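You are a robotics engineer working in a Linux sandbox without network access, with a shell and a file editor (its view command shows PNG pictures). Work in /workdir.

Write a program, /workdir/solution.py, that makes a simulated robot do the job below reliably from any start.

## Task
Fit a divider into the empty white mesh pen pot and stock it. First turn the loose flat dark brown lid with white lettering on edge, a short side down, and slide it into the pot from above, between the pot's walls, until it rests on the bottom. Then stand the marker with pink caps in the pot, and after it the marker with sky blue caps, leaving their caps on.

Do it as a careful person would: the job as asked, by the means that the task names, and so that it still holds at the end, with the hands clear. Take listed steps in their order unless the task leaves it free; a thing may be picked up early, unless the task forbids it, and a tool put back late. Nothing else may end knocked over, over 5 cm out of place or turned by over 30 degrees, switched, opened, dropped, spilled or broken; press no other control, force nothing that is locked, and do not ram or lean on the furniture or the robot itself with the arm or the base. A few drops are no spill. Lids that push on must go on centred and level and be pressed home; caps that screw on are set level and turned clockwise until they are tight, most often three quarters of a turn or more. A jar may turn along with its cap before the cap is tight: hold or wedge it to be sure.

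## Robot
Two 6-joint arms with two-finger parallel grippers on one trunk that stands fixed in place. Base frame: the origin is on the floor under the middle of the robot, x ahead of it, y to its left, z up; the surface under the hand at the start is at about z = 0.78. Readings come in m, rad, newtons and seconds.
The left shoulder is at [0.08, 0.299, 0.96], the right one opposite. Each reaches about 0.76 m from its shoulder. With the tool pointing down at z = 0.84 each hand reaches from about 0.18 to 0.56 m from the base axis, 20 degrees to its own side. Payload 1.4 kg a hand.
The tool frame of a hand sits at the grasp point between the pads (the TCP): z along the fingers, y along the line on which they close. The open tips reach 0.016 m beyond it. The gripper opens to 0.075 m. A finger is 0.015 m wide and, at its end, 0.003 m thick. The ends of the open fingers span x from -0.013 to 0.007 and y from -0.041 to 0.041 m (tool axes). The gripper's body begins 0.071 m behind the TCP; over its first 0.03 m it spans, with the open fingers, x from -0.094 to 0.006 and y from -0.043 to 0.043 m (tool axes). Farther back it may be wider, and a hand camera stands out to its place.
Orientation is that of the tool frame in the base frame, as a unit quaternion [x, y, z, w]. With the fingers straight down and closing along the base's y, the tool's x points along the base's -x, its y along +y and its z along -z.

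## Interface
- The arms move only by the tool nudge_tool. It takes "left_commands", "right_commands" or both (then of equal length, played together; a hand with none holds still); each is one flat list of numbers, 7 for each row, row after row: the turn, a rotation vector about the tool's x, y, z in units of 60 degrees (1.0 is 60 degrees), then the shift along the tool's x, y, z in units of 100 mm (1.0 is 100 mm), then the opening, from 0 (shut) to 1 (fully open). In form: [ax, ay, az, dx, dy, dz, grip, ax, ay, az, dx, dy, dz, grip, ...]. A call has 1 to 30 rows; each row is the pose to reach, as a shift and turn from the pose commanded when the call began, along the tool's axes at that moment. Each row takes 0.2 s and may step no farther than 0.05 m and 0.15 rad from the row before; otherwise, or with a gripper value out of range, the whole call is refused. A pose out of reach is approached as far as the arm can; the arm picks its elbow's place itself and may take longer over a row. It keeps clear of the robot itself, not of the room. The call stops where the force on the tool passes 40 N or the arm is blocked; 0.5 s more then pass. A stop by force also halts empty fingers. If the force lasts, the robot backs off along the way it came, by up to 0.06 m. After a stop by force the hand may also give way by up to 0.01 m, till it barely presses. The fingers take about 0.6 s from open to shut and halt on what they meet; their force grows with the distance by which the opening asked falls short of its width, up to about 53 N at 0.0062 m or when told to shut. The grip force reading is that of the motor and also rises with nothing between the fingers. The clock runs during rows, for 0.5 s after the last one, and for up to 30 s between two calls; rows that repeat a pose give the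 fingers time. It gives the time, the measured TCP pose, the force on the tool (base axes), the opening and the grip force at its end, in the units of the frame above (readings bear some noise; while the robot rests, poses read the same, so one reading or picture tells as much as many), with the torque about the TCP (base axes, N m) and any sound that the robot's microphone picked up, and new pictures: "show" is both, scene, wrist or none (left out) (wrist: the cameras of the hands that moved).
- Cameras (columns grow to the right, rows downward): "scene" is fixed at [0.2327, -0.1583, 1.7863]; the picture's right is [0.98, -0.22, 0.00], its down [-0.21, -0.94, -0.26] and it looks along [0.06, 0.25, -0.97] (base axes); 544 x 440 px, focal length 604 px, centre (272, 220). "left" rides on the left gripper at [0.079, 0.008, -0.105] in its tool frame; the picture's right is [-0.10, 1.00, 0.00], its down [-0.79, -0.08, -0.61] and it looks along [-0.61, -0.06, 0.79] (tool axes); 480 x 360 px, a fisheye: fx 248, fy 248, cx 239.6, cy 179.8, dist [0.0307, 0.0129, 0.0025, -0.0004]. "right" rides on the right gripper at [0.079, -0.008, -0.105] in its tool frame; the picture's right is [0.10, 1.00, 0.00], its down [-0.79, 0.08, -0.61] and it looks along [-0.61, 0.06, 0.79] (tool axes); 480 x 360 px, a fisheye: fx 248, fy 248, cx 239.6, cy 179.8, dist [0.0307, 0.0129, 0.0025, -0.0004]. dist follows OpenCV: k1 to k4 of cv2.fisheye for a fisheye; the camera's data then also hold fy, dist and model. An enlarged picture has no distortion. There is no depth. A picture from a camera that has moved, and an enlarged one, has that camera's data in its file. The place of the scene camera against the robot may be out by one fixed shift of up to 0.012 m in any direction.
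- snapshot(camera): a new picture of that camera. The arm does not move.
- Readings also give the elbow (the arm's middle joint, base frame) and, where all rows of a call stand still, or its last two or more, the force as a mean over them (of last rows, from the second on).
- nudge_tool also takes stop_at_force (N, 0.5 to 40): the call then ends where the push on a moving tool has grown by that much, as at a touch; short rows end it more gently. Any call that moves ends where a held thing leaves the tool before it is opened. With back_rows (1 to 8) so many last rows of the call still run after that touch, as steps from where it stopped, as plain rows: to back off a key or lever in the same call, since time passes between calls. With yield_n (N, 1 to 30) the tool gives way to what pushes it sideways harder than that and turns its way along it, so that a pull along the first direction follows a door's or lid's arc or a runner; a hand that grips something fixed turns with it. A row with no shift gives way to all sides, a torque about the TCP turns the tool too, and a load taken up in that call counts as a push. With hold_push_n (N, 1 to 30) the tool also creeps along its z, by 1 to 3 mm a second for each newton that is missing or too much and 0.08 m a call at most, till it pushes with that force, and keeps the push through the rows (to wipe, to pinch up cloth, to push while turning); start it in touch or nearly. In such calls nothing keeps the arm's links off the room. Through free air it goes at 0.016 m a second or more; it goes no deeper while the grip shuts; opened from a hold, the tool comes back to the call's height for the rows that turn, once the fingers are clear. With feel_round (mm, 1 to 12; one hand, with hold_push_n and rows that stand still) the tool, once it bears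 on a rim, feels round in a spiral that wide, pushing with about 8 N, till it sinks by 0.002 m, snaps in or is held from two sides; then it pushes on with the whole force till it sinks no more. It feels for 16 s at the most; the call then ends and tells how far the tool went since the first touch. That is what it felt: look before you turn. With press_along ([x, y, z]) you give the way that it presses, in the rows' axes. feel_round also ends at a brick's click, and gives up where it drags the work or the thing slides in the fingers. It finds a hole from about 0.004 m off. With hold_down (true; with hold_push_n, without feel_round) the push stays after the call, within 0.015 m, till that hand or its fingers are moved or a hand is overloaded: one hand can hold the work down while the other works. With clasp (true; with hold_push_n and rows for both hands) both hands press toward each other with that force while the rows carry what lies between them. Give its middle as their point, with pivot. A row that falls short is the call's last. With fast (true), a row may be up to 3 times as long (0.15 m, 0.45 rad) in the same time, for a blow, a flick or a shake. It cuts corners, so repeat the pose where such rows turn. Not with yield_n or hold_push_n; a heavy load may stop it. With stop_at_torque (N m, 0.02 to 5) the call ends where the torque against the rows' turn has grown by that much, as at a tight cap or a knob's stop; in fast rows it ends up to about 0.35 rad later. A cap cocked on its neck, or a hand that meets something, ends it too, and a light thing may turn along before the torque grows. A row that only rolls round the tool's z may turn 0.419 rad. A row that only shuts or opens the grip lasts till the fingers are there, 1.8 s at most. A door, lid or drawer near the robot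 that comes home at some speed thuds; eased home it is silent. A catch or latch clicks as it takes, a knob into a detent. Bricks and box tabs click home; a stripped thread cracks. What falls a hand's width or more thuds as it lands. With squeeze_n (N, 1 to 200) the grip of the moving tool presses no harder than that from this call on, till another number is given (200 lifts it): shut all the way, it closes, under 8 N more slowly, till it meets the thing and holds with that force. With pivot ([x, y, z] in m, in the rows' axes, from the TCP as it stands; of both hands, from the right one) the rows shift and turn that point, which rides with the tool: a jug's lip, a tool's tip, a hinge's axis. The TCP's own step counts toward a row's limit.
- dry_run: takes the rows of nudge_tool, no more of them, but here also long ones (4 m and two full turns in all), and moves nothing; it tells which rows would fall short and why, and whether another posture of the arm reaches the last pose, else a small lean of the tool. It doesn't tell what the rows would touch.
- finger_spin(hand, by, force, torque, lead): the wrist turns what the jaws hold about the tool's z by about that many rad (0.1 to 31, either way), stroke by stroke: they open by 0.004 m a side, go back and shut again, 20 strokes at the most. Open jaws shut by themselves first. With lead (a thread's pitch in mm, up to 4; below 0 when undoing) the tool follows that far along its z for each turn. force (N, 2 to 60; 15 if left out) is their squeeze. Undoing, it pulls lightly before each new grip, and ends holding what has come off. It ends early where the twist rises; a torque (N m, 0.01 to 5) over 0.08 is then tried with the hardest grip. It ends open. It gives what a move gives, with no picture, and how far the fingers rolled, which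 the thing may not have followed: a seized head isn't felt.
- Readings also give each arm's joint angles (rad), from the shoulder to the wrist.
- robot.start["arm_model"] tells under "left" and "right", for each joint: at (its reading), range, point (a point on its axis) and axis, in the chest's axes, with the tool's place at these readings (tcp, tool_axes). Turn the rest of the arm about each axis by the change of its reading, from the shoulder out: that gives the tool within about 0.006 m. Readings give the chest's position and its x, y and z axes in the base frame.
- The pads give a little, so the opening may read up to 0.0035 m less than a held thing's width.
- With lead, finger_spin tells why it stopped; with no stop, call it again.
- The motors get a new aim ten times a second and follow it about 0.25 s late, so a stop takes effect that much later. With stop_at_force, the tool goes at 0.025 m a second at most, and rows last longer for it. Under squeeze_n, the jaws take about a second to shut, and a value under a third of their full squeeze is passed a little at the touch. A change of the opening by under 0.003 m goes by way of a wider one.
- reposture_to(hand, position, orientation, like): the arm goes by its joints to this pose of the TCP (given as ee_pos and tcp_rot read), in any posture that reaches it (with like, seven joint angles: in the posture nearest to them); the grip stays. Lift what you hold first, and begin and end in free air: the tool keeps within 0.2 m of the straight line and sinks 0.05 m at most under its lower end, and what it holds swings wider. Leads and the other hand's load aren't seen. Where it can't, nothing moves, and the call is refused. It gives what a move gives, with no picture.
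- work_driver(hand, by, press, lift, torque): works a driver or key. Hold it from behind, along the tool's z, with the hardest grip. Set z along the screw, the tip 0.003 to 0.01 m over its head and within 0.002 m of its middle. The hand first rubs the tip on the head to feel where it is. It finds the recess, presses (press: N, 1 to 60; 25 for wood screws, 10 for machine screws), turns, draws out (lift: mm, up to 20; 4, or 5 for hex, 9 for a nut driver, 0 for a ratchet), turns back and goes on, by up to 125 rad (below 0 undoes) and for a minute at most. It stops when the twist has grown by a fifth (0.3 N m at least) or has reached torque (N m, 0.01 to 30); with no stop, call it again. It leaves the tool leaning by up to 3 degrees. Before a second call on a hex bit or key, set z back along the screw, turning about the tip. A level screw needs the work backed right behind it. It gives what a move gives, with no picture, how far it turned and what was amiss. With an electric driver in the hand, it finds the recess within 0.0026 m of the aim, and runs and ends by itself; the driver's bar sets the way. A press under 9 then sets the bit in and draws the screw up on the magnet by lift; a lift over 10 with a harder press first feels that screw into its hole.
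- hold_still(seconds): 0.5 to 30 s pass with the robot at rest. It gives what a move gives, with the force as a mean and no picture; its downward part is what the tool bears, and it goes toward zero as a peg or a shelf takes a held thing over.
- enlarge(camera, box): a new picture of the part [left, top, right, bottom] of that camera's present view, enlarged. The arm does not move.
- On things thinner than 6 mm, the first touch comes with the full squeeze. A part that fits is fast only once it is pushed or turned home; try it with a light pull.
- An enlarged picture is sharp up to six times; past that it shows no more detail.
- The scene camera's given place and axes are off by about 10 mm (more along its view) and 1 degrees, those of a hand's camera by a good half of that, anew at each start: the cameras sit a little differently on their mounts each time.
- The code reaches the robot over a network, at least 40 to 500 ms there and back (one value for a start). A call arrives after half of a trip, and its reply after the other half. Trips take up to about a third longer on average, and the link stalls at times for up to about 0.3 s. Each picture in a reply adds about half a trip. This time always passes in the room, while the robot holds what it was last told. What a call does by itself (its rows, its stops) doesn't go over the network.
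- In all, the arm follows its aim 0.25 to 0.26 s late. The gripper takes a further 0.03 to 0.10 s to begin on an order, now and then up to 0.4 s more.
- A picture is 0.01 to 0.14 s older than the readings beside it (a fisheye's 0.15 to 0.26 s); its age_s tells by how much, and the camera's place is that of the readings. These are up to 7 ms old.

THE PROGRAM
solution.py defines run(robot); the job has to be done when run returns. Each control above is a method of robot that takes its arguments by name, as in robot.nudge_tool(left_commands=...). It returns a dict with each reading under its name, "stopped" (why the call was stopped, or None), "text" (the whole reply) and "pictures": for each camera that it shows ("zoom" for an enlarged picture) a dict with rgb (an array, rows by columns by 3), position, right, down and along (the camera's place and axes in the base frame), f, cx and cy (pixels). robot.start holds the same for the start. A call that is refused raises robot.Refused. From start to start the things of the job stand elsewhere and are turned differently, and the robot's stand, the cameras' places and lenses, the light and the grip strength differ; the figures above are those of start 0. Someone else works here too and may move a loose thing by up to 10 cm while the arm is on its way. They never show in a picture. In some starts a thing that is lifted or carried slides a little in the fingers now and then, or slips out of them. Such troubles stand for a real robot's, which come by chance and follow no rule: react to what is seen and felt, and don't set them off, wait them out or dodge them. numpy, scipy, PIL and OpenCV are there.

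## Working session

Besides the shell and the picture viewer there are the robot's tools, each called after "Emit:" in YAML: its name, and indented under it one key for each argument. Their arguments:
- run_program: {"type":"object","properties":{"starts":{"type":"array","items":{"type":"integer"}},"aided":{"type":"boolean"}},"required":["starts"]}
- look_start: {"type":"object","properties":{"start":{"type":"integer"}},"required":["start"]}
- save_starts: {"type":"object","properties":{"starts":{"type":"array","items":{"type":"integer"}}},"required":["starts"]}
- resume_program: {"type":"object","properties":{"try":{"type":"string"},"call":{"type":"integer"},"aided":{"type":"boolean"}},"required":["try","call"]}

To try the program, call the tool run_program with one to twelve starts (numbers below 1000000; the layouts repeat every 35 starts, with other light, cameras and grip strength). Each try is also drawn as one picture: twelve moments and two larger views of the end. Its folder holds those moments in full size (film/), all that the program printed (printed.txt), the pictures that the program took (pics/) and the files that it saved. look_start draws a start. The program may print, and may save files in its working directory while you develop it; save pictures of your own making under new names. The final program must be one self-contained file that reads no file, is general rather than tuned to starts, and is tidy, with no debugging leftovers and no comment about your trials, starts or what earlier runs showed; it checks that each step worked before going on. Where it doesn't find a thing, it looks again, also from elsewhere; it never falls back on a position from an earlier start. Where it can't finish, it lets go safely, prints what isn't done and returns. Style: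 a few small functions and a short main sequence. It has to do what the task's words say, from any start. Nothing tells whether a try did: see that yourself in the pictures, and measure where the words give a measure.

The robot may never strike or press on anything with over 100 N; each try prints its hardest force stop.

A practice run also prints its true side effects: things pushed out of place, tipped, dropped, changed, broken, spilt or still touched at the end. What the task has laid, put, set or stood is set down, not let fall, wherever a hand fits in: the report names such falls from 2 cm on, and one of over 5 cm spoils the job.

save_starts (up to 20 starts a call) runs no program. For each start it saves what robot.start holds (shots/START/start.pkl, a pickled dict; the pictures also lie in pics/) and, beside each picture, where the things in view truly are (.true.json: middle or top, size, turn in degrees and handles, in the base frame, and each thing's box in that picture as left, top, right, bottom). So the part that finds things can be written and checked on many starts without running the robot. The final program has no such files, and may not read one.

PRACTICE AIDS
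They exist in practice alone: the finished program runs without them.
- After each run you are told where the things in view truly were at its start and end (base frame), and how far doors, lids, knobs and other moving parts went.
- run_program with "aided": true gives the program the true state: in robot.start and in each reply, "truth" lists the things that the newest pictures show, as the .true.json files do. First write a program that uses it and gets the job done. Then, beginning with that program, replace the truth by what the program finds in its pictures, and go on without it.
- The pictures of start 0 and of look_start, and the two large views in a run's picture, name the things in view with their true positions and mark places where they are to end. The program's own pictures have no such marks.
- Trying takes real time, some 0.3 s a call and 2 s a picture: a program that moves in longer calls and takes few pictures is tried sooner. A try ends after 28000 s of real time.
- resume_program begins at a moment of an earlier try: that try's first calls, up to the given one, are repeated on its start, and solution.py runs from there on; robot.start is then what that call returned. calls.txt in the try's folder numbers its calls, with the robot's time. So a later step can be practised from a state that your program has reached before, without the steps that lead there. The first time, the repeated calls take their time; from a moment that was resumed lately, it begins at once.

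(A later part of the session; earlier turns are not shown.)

```bash
cd /workdir && ls -la . dev runs && for f in dev/kin.py dev/base.py dev/arm0.py dev/cam.py dev/reg.py dev/mont.py; do echo "=== $f"; cat $f; done
```

```text
.:
total 36
drwxr-xr-x  7 agent agent 4096 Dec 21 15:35 .
drwxr-xr-x 22 root  root  4096 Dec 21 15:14 ..
drwxr-xr-x  2 agent agent 4096 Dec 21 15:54 dev
drwxr-xr-x  2 agent agent 4096 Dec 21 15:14 pics
drwxr-xr-x 15 agent agent 4096 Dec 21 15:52 runs
drwxr-xr-x 42 agent agent 4096 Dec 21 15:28 shots
-rw-r--r--  1 agent agent 6557 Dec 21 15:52 solution.py
drwxr-xr-x  3 agent agent 4096 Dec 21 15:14 start0

dev:
total 1752
drwxr-xr-x 2 agent agent    4096 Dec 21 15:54 .
drwxr-xr-x 7 agent agent    4096 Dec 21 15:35 ..
-rw-r--r-- 1 agent agent    1651 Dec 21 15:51 arm0.py
-rw-r--r-- 1 agent agent    1856 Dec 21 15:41 base.py
-rw-r--r-- 1 agent agent    1581 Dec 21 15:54 cam.py
-rw-r--r-- 1 agent agent     815 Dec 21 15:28 dev_list.py
-rw-r--r-- 1 agent agent     364 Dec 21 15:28 dev_list2.py
-rw-r--r-- 1 agent agent    2059 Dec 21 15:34 e1.py
-rw-r--r-- 1 agent agent    2048 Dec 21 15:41 e2.py
-rw-r--r-- 1 agent agent    1901 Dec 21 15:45 e3.py
-rw-r--r-- 1 agent agent    1279 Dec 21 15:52 e4.py
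-rw-r--r-- 1 agent agent    1771 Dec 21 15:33 kin.py
-rw-r--r-- 1 agent agent 1736327 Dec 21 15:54 map0.pkl
-rw-r--r-- 1 agent agent     586 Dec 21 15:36 mont.py
-rw-r--r-- 1 agent agent    1459 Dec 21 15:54 reg.py

runs:
total 60
drwxr-xr-x 15 agent agent 4096 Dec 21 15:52 .
drwxr-xr-x  7 agent agent 4096 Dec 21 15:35 ..
drwxr-xr-x  4 agent agent 4096 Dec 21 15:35 003_start0
drwxr-xr-x  4 agent agent 4096 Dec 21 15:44 004_start0
drwxr-xr-x  4 agent agent 4096 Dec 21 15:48 005_start0
drwxr-xr-x  4 agent agent 4096 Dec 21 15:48 005_start1
drwxr-xr-x  4 agent agent 4096 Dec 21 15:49 005_start3
drwxr-xr-x  4 agent agent 4096 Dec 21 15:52 006_start0
drwxr-xr-x  4 agent agent 4096 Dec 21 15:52 006_start1
drwxr-xr-x  4 agent agent 4096 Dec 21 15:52 006_start3
drwxr-xr-x  4 agent agent 4096 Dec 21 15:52 006_start8
drwxr-xr-x  4 agent agent 4096 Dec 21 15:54 007_start0
drwxr-xr-x  4 agent agent 4096 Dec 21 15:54 007_start1
drwxr-xr-x  4 agent agent 4096 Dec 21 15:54 007_start3
drwxr-xr-x  4 agent agent 4096 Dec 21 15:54 007_start8
=== dev/kin.py
import numpy as np
from scipy.spatial.transform import Rotation as Rot
from scipy.optimize import least_squares

def frame(R=np.eye(3), p=(0,0,0)):
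    T=np.eye(4); T[:3,:3]=R; T[:3,3]=p; return T
def unit(v):
    v=np.asarray(v,float); return v/np.linalg.norm(v)
def tool(p,z,x):
    z=unit(z); x=unit(np.asarray(x,float)-np.dot(x,z)*z)
    return frame(np.c_[x,np.cross(z,x),z],p)
class Kin:
    def __init__(s,start,hand):
        m=start['arm_model'][hand]; s.use=[0,1,3,4,5,6]
        s.at=np.array(m['at'])[s.use]; s.rng=np.array(m['range'])[s.use]
        c=np.array(start['chest position'])
        s.pt=np.array(m['point'])[s.use]+c; s.ax=np.array(m['axis'])[s.use]
        s.ax/=np.linalg.norm(s.ax,axis=1)[:,None]
        s.T0=frame(Rot.from_matrix(np.array(m['tool_axes']).T).as_matrix(),np.array(m['tcp'])+c)
    def fk(s,q,full=False):
        T=np.eye(4); P=[];A=[]
        Rs=Rot.from_rotvec(s.ax*(q-s.at)[:,None]).as_matrix()
        for R,p,a in zip(Rs,s.pt,s.ax):
            P.append(T[:3,:3]@p+T[:3,3]); A.append(T[:3,:3]@a)
            T=T@frame(R,p-R@p)
        T=T@s.T0
        return (T,np.array(P),np.array(A)) if full else T
    def ik(s,T,q0=None):
        q=np.array(s.at if q0 is None else q0,float)
        for i in range(60):
            F,P,A=s.fk(q,True)
            e=np.r_[T[:3,3]-F[:3,3],0.2*Rot.from_matrix(T[:3,:3]@F[:3,:3].T).as_rotvec()]
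            if np.linalg.norm(e)<1e-4: break
            J=np.r_[np.cross(A,F[:3,3]-P).T,0.2*A.T]
            d=J.T@np.linalg.solve(J@J.T+1e-4*np.eye(6),e)
            q=np.clip(q+d*min(1,0.5/np.abs(d).max()),*s.rng.T)
        return q,np.linalg.norm(e)
    def margin(s,T,q0=None):
        q,e=s.ik(T,q0)
        return (np.min(np.minimum(q-s.rng[:,0],s.rng[:,1]-q)) if e<1e-3 else -e*10),q
=== dev/base.py
import pickle
np.set_printoptions(precision=4,suppress=True,linewidth=200)
LOG=[]
def pose(r,h): return frame(Rot.from_quat(r[h+'_tcp_rot']).as_matrix(),r[h+'_ee_pos'])
def tilted(p,az,th):
    u=np.array([np.cos(np.radians(az)),np.sin(np.radians(az)),0]); th=np.radians(th)
    return tool(p,-np.array([0,0,1])*np.cos(th)-u*np.sin(th),u*np.cos(th)-np.array([0,0,1])*np.sin(th))
def diff(A,B):
    return (A[:3,3]-B[:3,3])*1000,np.degrees(Rot.from_matrix(A[:3,:3]@B[:3,:3].T).as_rotvec())
class Bot:
    def __init__(s,robot):
        s.r=robot; s.last=robot.start; s.grip={'left':1.,'right':1.}
        s.cmd={h:pose(s.last,h) for h in s.grip}
        LOG.append(('start',robot.start))
    def call(s,tag,name,**k):
        r=getattr(s.r,name)(**k); LOG.append((tag,r))
        if 'left_ee_pos' in r or 'right_ee_pos' in r: s.last={**s.last,**r}
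        return r
    def rel(s,h,D,grip=None,tag='',step=0.03,hold=0,**k):
        if grip is not None: s.grip[h]=grip
        v=Rot.from_matrix(D[:3,:3]).as_rotvec(); t=D[:3,3]
        n=int(max(1,np.ceil(np.linalg.norm(v)/0.12),np.ceil(np.linalg.norm(t)/step)))
        rows=[]
        for f in list(np.arange(1,n+1)/n)+[1]*hold: rows+=list(v*f/(np.pi/3))+list(t*f*10)+[s.grip[h]]
        r=s.call(tag,'nudge_tool',**{h+'_commands':[float(x) for x in rows]},**k)
        s.cmd[h]=s.cmd[h]@D
        return r
    def go(s,h,T,**k):
        r=s.rel(h,np.linalg.inv(s.cmd[h])@T,**k)
        print(k.get('tag',''),h,'t',r['time'],'err',*diff(pose(r,h),T),r['stopped'],r[h+'_ft_force'],r[h+'_finger_gap'])
        return r
    def save(s): pickle.dump(LOG,open('log.pkl','wb'))
Z=np.array([0,0,1.])
def heading(az): return np.array([np.cos(np.radians(az)),np.sin(np.radians(az)),0])
def pick(p,az,th):
    u=heading(az); th=np.radians(th)
    return tool(p,-Z*np.cos(th)-u*np.sin(th),-u*np.cos(th)+Z*np.sin(th))
=== dev/arm0.py
class Arm:
    def __init__(s,robot,h):
        s.r=robot; s.h=h; s.k=Kin(robot.start,h); s.last=robot.start; s.grip=1.
    def T(s): return pose(s.last,s.h)
    def q(s):
        q=np.array(s.last[s.h+'_joint angles'])[s.k.use]
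        return s.k.ik(s.T(),q)[0]
    def go(s,T,tag='',grip=None,hold=0,rate=.1,**k):
        if grip is not None: s.grip=grip
        q0=s.q(); q1,e=s.k.ik(T,q0); d=q1-q0
        if e>1e-3: print('unreachable',tag,e)
        n=int(np.ceil(max(abs(d).max()/rate,1)))
        while True:
            Ts=[s.k.fk(q0+d*f) for f in np.arange(0,n+1)/n]
            st=[np.linalg.inv(a)@b for a,b in zip(Ts,Ts[1:])]
            if max(np.linalg.norm(D[:3,3]) for D in st)<.045 and max(Rot.from_matrix(D[:3,:3]).magnitude() for D in st)<.14: break
            n+=1
        for i in range(0,n,28):
            B=np.linalg.inv(Ts[i]); rows=[]; part=Ts[i+1:i+29]; last=i+28>=n
            for F in part+[part[-1]]*(hold if last else 0):
                D=B@F; rows+=list(Rot.from_matrix(D[:3,:3]).as_rotvec()/(np.pi/3))+list(D[:3,3]*10)+[s.grip]
            s.last=s.r.nudge_tool(**{s.h+'_commands':[float(x) for x in rows]},**(k if last else {}))
        LOG.append((tag,s.last))
        print(tag,s.h,s.last['time'],*diff(s.T(),T),s.last['stopped'],s.last[s.h+'_ft_force'],s.last[s.h+'_finger_gap'])
        return s.last
def box(pic,p,half):
    d=np.array(p)-pic['position']; z=d@pic['along']
    u=pic['cx']+pic['f']*(d@pic['right'])/z; v=pic['cy']+pic['f']*(d@pic['down'])/z
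    return [int(u-half),int(v-half),int(u+half),int(v+half)]
def truth(r,name): return [t for t in r['truth'] if t['name']==name and 'centre' in t][0]
=== dev/cam.py
import cv2, numpy as np
from kin import *
def cam_pose(pic):
    return frame(Rot.from_matrix(np.c_[pic['right'],pic['down'],pic['along']]).as_matrix(),pic['position'])
def project(pic,P,C=None):
    C=cam_pose(pic) if C is None else C
    c=(np.asarray(P)-C[:3,3])@C[:3,:3]
    r=np.hypot(c[...,0],c[...,1])+1e-12
    if 'dist' in pic:
        a=np.arctan2(r,c[...,2]); k=a*np.polyval(np.r_[pic['dist'][::-1],1],a*a)/r
    else: k=1/np.maximum(c[...,2],1e-6)
    return c[...,:2]*k[...,None]*pic['f']+[pic['cx'],pic['cy']]
def rays(pic,uv,C=None):
    C=cam_pose(pic) if C is None else C
    m=(np.asarray(uv,float)-[pic['cx'],pic['cy']])/pic['f']
    if 'dist' in pic:
        r=np.linalg.norm(m,axis=-1)+1e-12; a=r.copy()
        for i in range(8): a=r/np.polyval(np.r_[pic['dist'][::-1],1],a*a)
        d=np.concatenate([m*(np.sin(a)/r)[...,None],np.cos(a)[...,None]],-1)
    else: d=np.concatenate([m,np.ones(m.shape[:-1]+(1,))],-1)
    return d@C[:3,:3].T
def onplane(pic,uv,z,C=None):
    C=cam_pose(pic) if C is None else C
    d=rays(pic,uv,C); return C[:3,3]+d*((z-C[2,3])/d[...,2])[...,None]
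def ortho(pic,x0,x1,y0,y1,z,res,C=None):
    X,Y=np.meshgrid(np.arange(x0,x1,res),np.arange(y0,y1,res))
    uv=project(pic,np.dstack([X,Y,0*X+z]),C).astype(np.float32)
    h,w=pic['rgb'].shape[:2]
    ok=(uv[...,0]>1)&(uv[...,0]<w-2)&(uv[...,1]>1)&(uv[...,1]<h-2)
    return cv2.remap(pic['rgb'],uv[...,0],uv[...,1],cv2.INTER_LINEAR),ok
def nudge(T,v,about=None):
    p=T[:3,3] if about is None else about; R=Rot.from_rotvec(v[3:]).as_matrix()
    return frame(R,p-R@p+v[:3])@T
=== dev/reg.py
from cam import *
import pickle
def hp(im):
    g=np.log(im.astype(np.float32).mean(2)+20)
    return cv2.GaussianBlur(g,(0,0),1.)-cv2.GaussianBlur(g,(0,0),6)
def register(pic,M,okM,ext,C=None,res=.001,reaches=(45,8,3)):
    C=cam_pose(pic) if C is None else C; H=hp(M)
    for reach in reaches:
        O,ok=ortho(pic,*ext,.78,res,C); ok&=O.max(2)>45; G=hp(O); P=[];U=[]; s=20
        for y in range(s+reach,G.shape[0]-s-reach,20):
            for x in range(s+reach,G.shape[1]-s-reach,20):
                if not ok[y-s:y+s+1,x-s:x+s+1].all() or not okM[y-s:y+s+1,x-s:x+s+1].all(): continue
                c=cv2.matchTemplate(H[y-s-reach:y+s+reach+1,x-s-reach:x+s+reach+1],G[y-s:y+s+1,x-s:x+s+1],cv2.TM_CCOEFF_NORMED)
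                j,i=np.unravel_index(c.argmax(),c.shape)
                if c.max()<.55 or min(i,j)==0 or max(i,j)==2*reach: continue
                sub=lambda a,b,d:(a-d)/(2*(a-2*b+d))
                dx=i-reach+sub(*c[j,i-1:i+2]); dy=j-reach+sub(*c[j-1:j+2,i])
                p=np.array([ext[0]+x*res,ext[2]+y*res,.78]); U.append(project(pic,p,C)); P.append(p+[dx*res,dy*res,0])
        if len(P)<10: return None,0,0
        P=np.array(P);U=np.array(U); v=np.zeros(6)
        for sc in (8,3,1,.4):
            v=least_squares(lambda v:(project(pic,P,nudge(C,v))-U).ravel(),v,loss='cauchy',f_scale=sc,x_scale=[1,1,1,5,5,5]).x
        C=nudge(C,v); e=np.linalg.norm(project(pic,P,C)-U,axis=1)
    return C,int((e<1).sum()),np.median(e)
=== dev/mont.py
import sys,cv2,numpy as np,os
def mont(ims,cols,out,labels=None):
    h=max(i.shape[0] for i in ims); w=max(i.shape[1] for i in ims)
    rows=-(-len(ims)//cols); M=np.zeros((rows*h,cols*w,3),np.uint8)
    for k,i in enumerate(ims):
        if i.ndim==2: i=np.dstack([i]*3)
        y,x=k//cols*h,k%cols*w; M[y:y+i.shape[0],x:x+i.shape[1]]=i
        if labels: cv2.putText(M,str(labels[k]),(x+4,y+14),0,0.5,(0,255,255),1)
    cv2.imwrite(out,M)
if __name__=='__main__':
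    fs=sys.argv[3:]; mont([cv2.imread(f) for f in fs],int(sys.argv[2]),sys.argv[1],[os.path.basename(f) for f in fs])
```

View /workdir/start0/pics/000_scene.png

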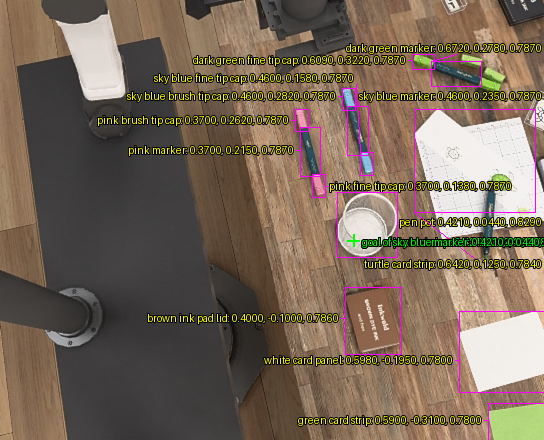

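```bash
cd /workdir && ls runs/003_start0/pics runs/004_start0/pics runs/007_start0/pics && cat dev/e4.py && cat runs/007_start0/printed.txt | head -50 && cat shots/0/pics/000_scene.true.json | head -c 3000
```

```text
runs/003_start0/pics:
000_left.json
000_left.png
000_right.json
000_right.png
000_scene.json
000_scene.png
001_zoom.json
001_zoom.png
002_zoom.json
002_zoom.png
003_zoom.json
003_zoom.png
004_right.json
004_right.png
005_right.json
005_right.png
006_zoom.json
006_zoom.png
008_right.json
008_right.png
009_right.json
009_right.png
010_zoom.json
010_zoom.png
011_right.json
011_right.png
011_scene.json
011_scene.png
012_right.json
012_right.png
013_right.json
013_right.png
014_left.json
014_left.png
014_scene.json
014_scene.png
015_left.json
015_left.png
015_scene.json
015_scene.png
016_right.json
016_right.png
017_left.json
017_left.png

runs/004_start0/pics:
000_left.json
000_left.png
000_right.json
000_right.png
000_scene.json
000_scene.png
003_scene.json
003_scene.png
005_right.json
005_right.png
006_right.json
006_right.png
008_right.json
008_right.png
009_right.json
009_right.png
010_zoom.json
010_zoom.png
011_right.json
011_right.png
012_right.json
012_right.png
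016_right.json
016_right.png
018_right.json
018_right.png
019_right.json
019_right.png
020_right.json
020_right.png
021_right.json
021_right.png
022_right.json
022_right.png
023_right.json
023_right.png
025_right.json
025_right.png
026_right.json
026_right.png
030_left.json
030_left.png
031_left.json
031_left.png
032_zoom.json
032_zoom.png
036_left.json
036_left.png
037_left.json
037_left.png
038_left.json
038_left.png
039_zoom.json
039_zoom.png

runs/007_start0/pics:
000_left.json
000_left.png
000_right.json
000_right.png
000_scene.json
000_scene.png
003_scene.json
003_scene.png
004_zoom.json
004_zoom.png
005_zoom.json
005_zoom.png
006_zoom.json
006_zoom.png
007_zoom.json
007_zoom.png
008_right.json
008_right.png
010_right.json
010_right.png
011_right.json
011_right.png
012_right.json
012_right.png
013_right.json
013_right.png
014_right.json
014_right.png
016_right.json
016_right.png
017_right.json
017_right.png
018_right.json
018_right.png
019_right.json
019_right.png
022_right.json
022_right.png
023_right.json
023_right.png
025_right.json
025_right.png
026_right.json
026_right.png
027_right.json
027_right.png
028_right.json
028_right.png
030_right.json
030_right.png
031_right.json
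031_right.png
032_right.json
032_right.png
033_right.json
033_right.png
035_right.json
035_right.png
036_right.json
036_right.png
def run(robot):
    np.set_printoptions(precision=1,suppress=True,linewidth=200)
    R=Arm(robot,'right'); L=Arm(robot,'left'); LOG.append(('start',robot.start))
    try:
        L.go(tilted([.25,.45,1.0],200,10),'park'); R.go(tilted([.25,-.45,1.0],160,10),'park')
        r=robot.snapshot(camera='scene'); LOG.append(('scene',r))
        pot=np.array([t for t in robot.start['truth'] if t['name']=='pen pot' and 'top' in t][0]['top'])+[0,0,.045]; lid=np.array(truth(robot.start,'brown ink pad lid')['centre'])
        for bx in ([272,0,544,220],[272,220,544,440],[0,0,272,220],[0,220,272,440]): LOG.append(('quad',robot.enlarge(camera='scene',box=bx)))
        for d in ([0,0,.14],[0,0,.09],[0,0,.05],[.02,0,.05],[0,0,.05],[-.02,0,.05],[0,0,.05],[0,.02,.05],[0,0,.05],[0,0,.14]):
            R.go(pick(lid+[0,-.04,0]+d,-90,30),'pick',show='wrist',hold=1)
        R.go(pick(lid+[0,-.04,.2],-70,10),'up')
        az=np.degrees(np.arctan2(-.3-pot[1],.06-pot[0])); a=heading(az); l=np.cross(Z,a); p=pot+[0,0,.16]
        for th in (20,40): R.go(tilted(p+a*.08,az,th),'turn',show='wrist',hold=1)
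        for d in (a*.08,a*.0,l*.09,a*0,-l*.09,a*0,-a*.03,a*0,-Z*.06,a*0):
            R.go(tilted(p+d,az,55),'ins',show='wrist',hold=1)
    finally: pickle.dump(LOG,open('log.pkl','wb'))
park left 2.3 [ 0.3  0.3 -1.3] [-0.1  0.4 -0.1] None [3.7, 3.0, 3.4] 0.0749
park right 3.4 [ 0.8 -2.   0.6] [-0.4  0.5  0.2] None [4.0, -2.8, 3.0] 0.0751
pick right 8.9 [1.4 1.  5.3] [ 0.1 -1.2 -0.2] None [0.5, 0.1, 1.3] 0.0751
pick right 10.1 [1.1 0.4 2.8] [-0.  -0.1 -0.4] None [0.2, -0.4, 2.0] 0.0751
pick right 11.3 [-0.3  0.4 -1.6] [-0.2  0.4 -0.1] None [0.2, -0.4, 2.0] 0.0751
pick right 12.3 [-3.  -0.5 -4.1] [-0.   0.5  0.5] None [-1.7, 0.1, 1.0] 0.0751
pick right 13.3 [ 1.6 -0.9 -5. ] [0.1 0.4 0. ] None [6.4, 0.8, -2.8] 0.0751
pick right 14.5 [-0.7  0.   1.3] [ 0.2 -0.3 -0.1] None [3.5, -0.6, -1.5] 0.0751
pick right 15.7 [-1.5  1.4  5.4] [ 0.3 -0.5 -0.2] None [-4.1, -0.8, -0.2] 0.0751
pick right 16.7 [-1.2  0.5  0.6] [0.2 0.3 0. ] None [-3.2, -0.6, 1.4] 0.0751
pick right 17.7 [ 0.9  1.4 -0.8] [-0.1 -0.1  0.1] None [-6.3, 0.6, 1.0] 0.0751
pick right 19.3 [-0.7 -1.3 -9.2] [-0.2  0.9  0.3] None [0.6, 0.1, -2.1] 0.0751
up right 21.1 [0.6 0.4 8.8] [ 0.3 -1.1 -0.6] None [-7.1, -2.2, -3.7] 0.0751
turn right 24.9 [-2.4 -2.   0.1] [-0.2  0.6  0. ] None [-2.8, -3.0, -1.4] 0.0751
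turn right 26.9 [ 2.8  1.2 -2.8] [-0.2  0.2  0.1] None [3.2, 2.0, 1.5] 0.0751
ins right 28.7 [ 0.6  0.1 -0.1] [ 0.1 -0.   0.1] None [2.8, 1.9, 1.7] 0.0751
ins right 30.3 [-5.2 -1.7  2.8] [ 0.5 -0.4  0.1] None [0.2, -0.3, -0.6] 0.0751
ins right 31.7 [ 2.9 -0.7  1.2] [-0.2 -0.6 -0.6] None [-3.9, -1.9, -0.8] 0.0751
ins right 33.1 [-0.6  2.2 -6. ] [-0.8  0.8  1.2] None [3.7, 2.4, 0.4] 0.0751
ins right 34.5 [ 0.4 -0.6  7.5] [ 0.8 -0.4 -0.1] None [-1.8, -4.7, -2.6] 0.0751
ins right 35.9 [ 1.  -0.9 -5.9] [-0.8  0.4 -0.8] None [2.1, 2.8, 0.9] 0.0751
ins right 37.1 [-1.1 -0.3  5.3] [ 0.7 -0.6  0. ] None [-4.6, -2.4, -2.0] 0.0751
ins right 38.3 [ 3.   2.8 -2.7] [-0.4  0.4  0.2] None [3.4, 2.5, -0.4] 0.0751
ins right 39.7 [-2.  -0.3  7.5] [ 0.2 -0.3  0.3] None [1.9, 0.8, 2.2] 0.0751
ins right 41.1 [  0.    0.7 -11.6] [-0.4  0.4  0.1] None [-0.9, -0.1, -2.4] 0.0751
{"time_s": 0.0, "things": [{"name": "brown ink pad lid", "centre": [0.4, -0.1, 0.786], "size": [0.094, 0.068, 0.012], "yaw": -90.0, "tilt": 0, "foot_top_z": [0.78, 0.791], "box": [345, 287, 401, 354]}, {"name": "pen pot", "top": [0.421, 0.044, 0.784], "size": [0.055, 0.055], "yaw": 61.0}, {"name": "pink marker", "centre": [0.37, 0.215, 0.787], "size": [0.013, 0.013, 0.118], "yaw": 0.0, "tilt": 90, "foot_top_z": [0.78, 0.793], "box": [300, 127, 320, 176]}, {"name": "sky blue marker", "centre": [0.46, 0.235, 0.787], "size": [0.013, 0.013, 0.118], "yaw": 0.0, "tilt": 90, "foot_top_z": [0.78, 0.793], "box": [347, 106, 368, 155]}, {"name": "pink brush tip cap", "centre": [0.37, 0.262, 0.787], "size": [0.014, 0.013, 0.035], "yaw": 0.0, "tilt": 90, "foot_top_z": [0.78, 0.793], "box": [295, 109, 308, 131]}, {"name": "sky blue brush tip cap", "centre": [0.46, 0.282, 0.787], "size": [0.014, 0.013, 0.035], "yaw": 0.0, "tilt": 90, "foot_top_z":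 [0.78, 0.793], "box": [342, 88, 355, 110]}, {"name": "pink fine tip cap", "centre": [0.37, 0.138, 0.787], "size": [0.014, 0.013, 0.035], "yaw": 180.0, "tilt": 90, "foot_top_z": [0.78, 0.793], "box": [312, 174, 325, 197]}, {"name": "sky blue fine tip cap", "centre": [0.46, 0.158, 0.787], "size": [0.014, 0.013, 0.035], "yaw": 180.0, "tilt": 90, "foot_top_z": [0.78, 0.793], "box": [360, 152, 373, 175]}, {"name": "pen pot", "centre": [0.421, 0.044, 0.829], "size": [0.08, 0.08, 0.098], "yaw": 61.0, "tilt": 0, "foot_top_z": [0.78, 0.878], "box": [337, 192, 397, 257]}, {"name": "dotted embossing plate", "centre": [0.575, -0.475, 0.783], "size": [0.16, 0.092, 0.006], "yaw": -88.0, "tilt": 0, "foot_top_z": [0.78, 0.786]}, {"name": "dark green fine tip cap", "centre": [0.609, 0.322, 0.787], "size": [0.014, 0.013, 0.035], "yaw": 54.0, "tilt": 90, "foot_top_z": [0.78, 0.793], "box": [412, 54, 434, 69]}, {"name": "green card strip", "centre": [0.59, -0.31, 0.78], "corners": [[0.647, -0.285, 0.78], [0.538, -0.275, 0.78], [0.533, -0.335, 0.78], [0.642, -0.345, 0.78]], "top_z": 0.78, "box": [488, 403, 544, 440]}, {"name": "dark green marker", "centre": [0.672, 0.278, 0.787], "size": [0.013, 0.013, 0.118], "yaw": -126.0, "tilt": 90, "foot_top_z": [0.78, 0.793], "box": [431, 61, 481, 86]}, {"name": "turtle card strip", "centre": [0.642, 0.125, 0.784], "corners": [[0.729, 0.058, 0.784], [0.61, 0.23, 0.784], [0.555, 0.192, 0.784], [0.674, 0.02, 0.784]], "top_z": 0.784, "box": [414, 109, 535, 212]}, {"name": "stamp scrubber", "centre": [0.575, 0.54, 0.786], "size": [0.13, 0.09, 0.012], "yaw": -88.0, "tilt": 0, "foot_top_z": [0.78, 0.792]}, {"name": "white card panel", "centre": [0.598, -0.195, 0.78], "corners": [[0.666, -0.24, 0.78], [0.663, -0.145, 0.78], [0.53, -0.15, 0.78], [0.533, -0.245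, 0.78]], "top_z": 0.78, "box": [459, 311, 544, 392]}]}
```

```bash
cd /workdir && python dev/mont.py /tmp/m.png 3 $(ls runs/007_start0/pics/*.png | head -15) && echo ok
```

```text
ok
```

View /tmp/m.png

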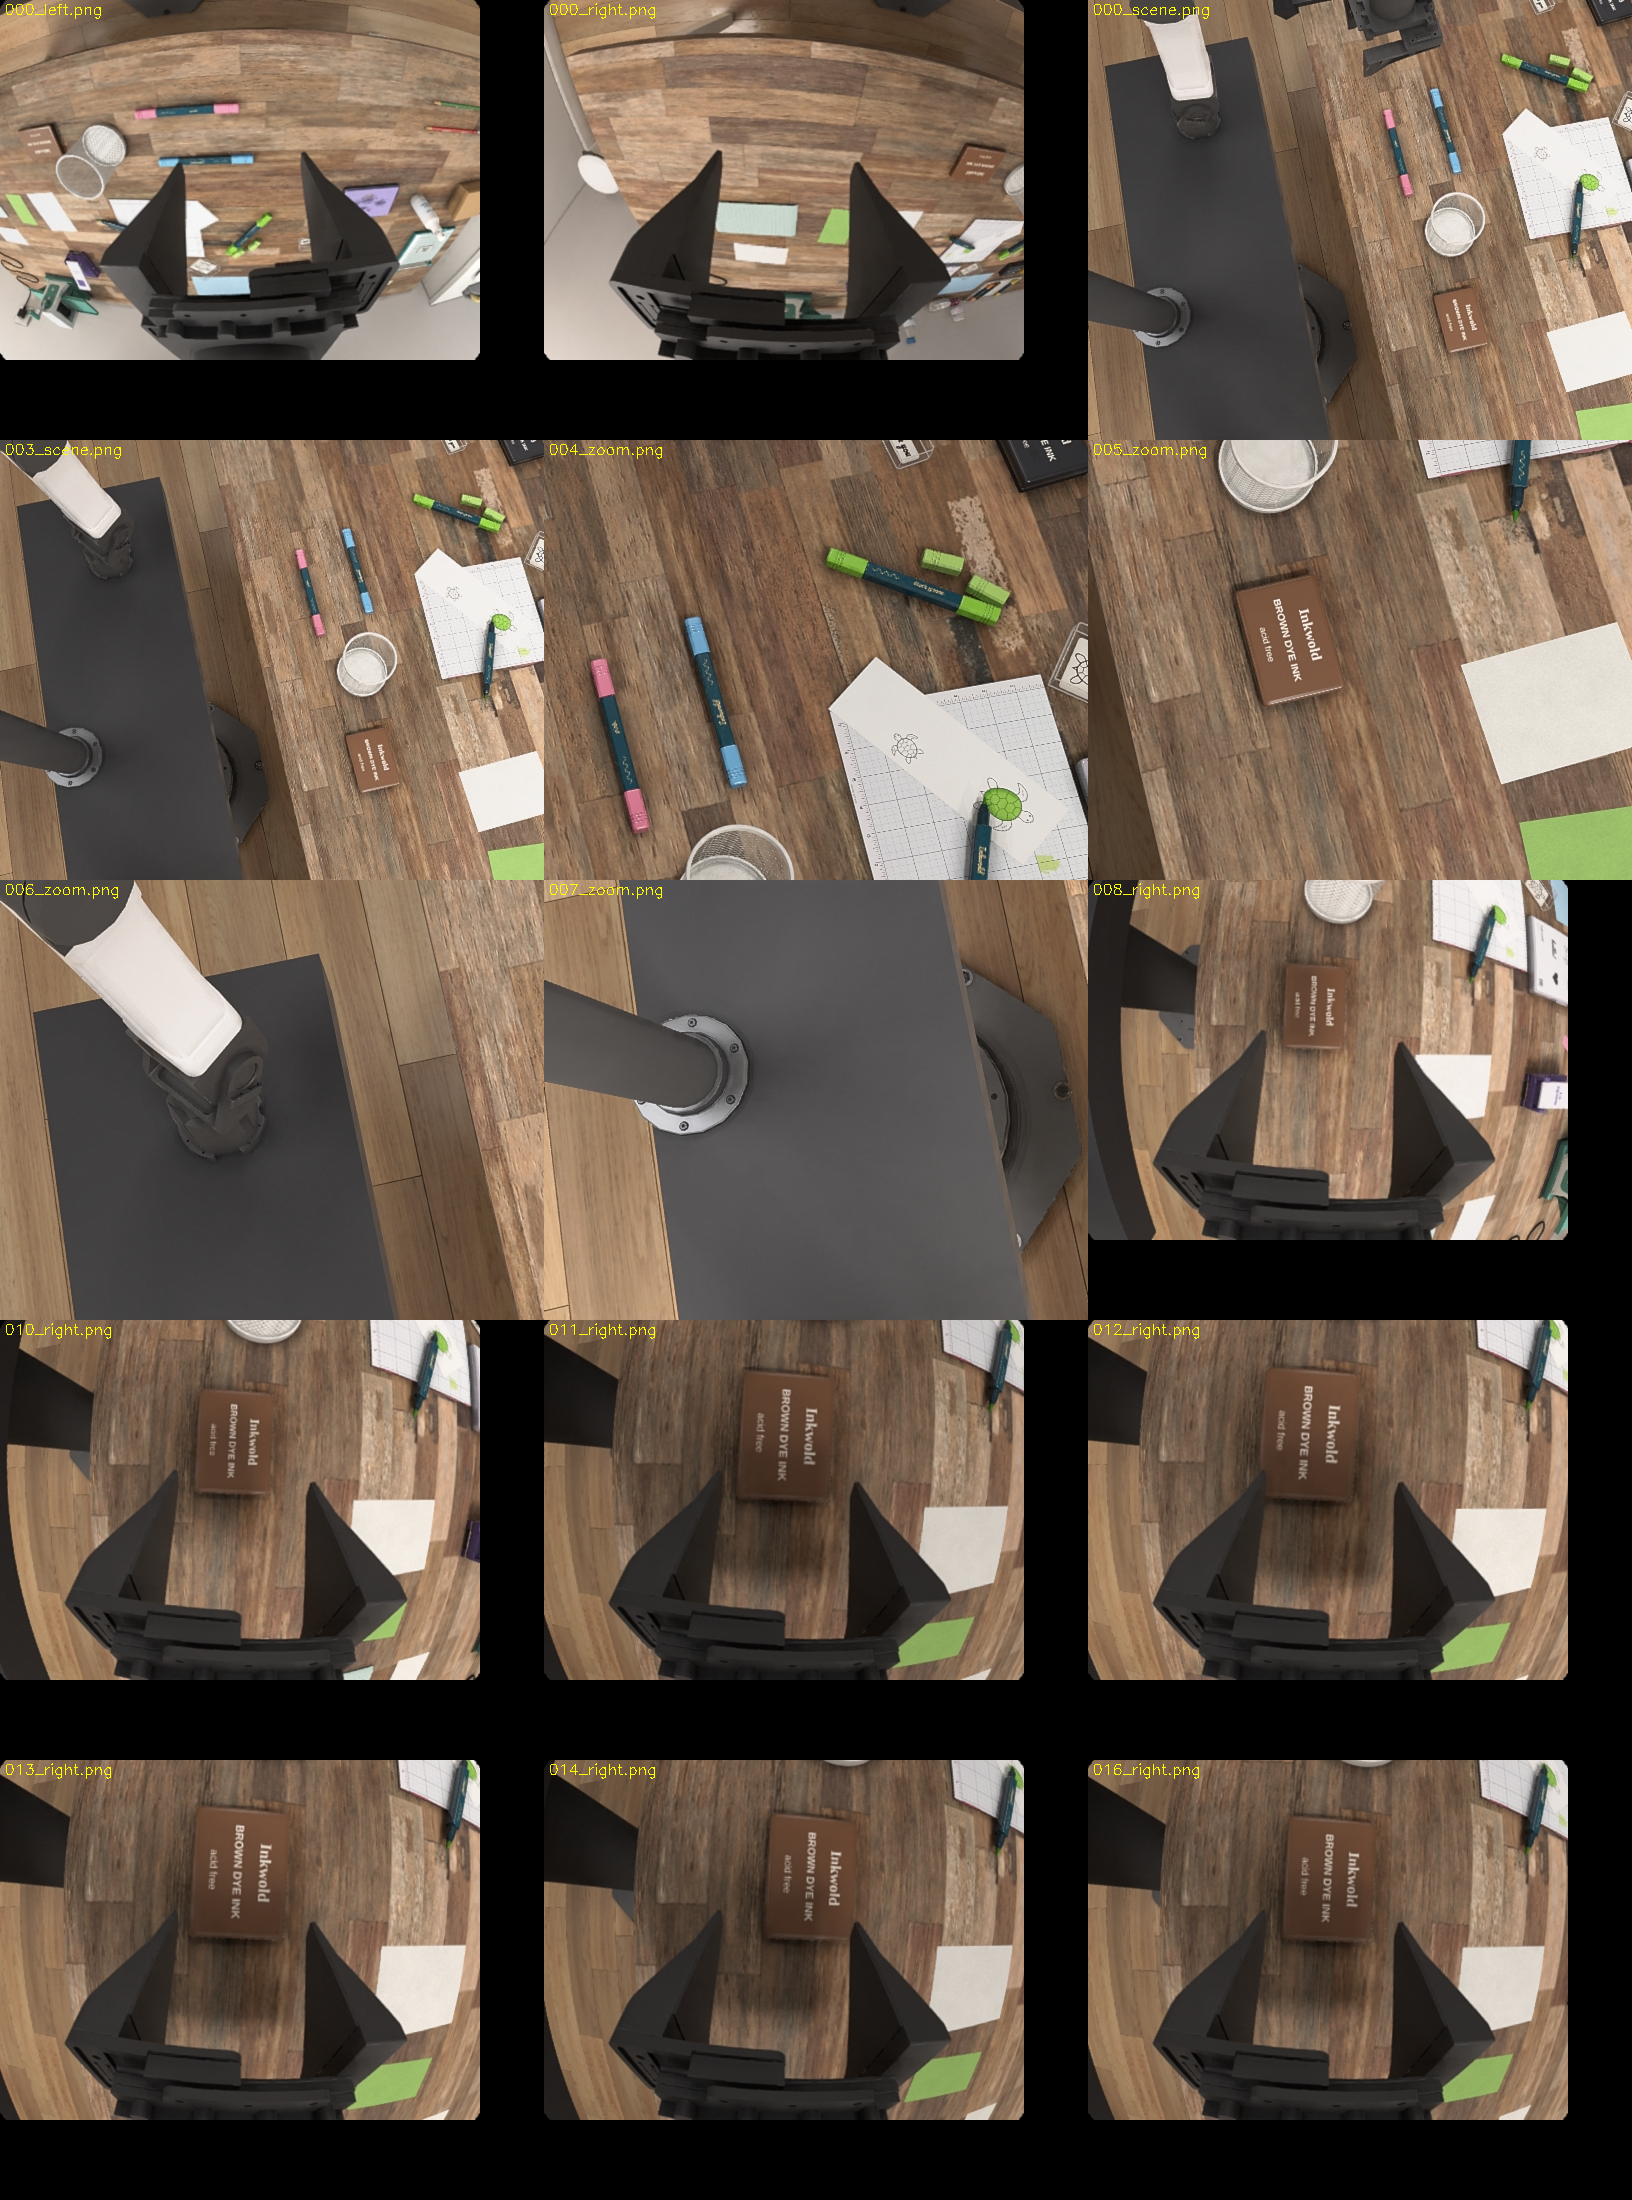

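```bash
cd /workdir && python dev/mont.py /tmp/m2.png 4 $(ls runs/007_start0/pics/*.png | tail -12) && python dev/mont.py /tmp/m3.png 3 runs/004_start0/pics/{010_zoom,012_right,032_zoom,037_left,039_zoom,031_left}.png
```

```text
(no output)
```

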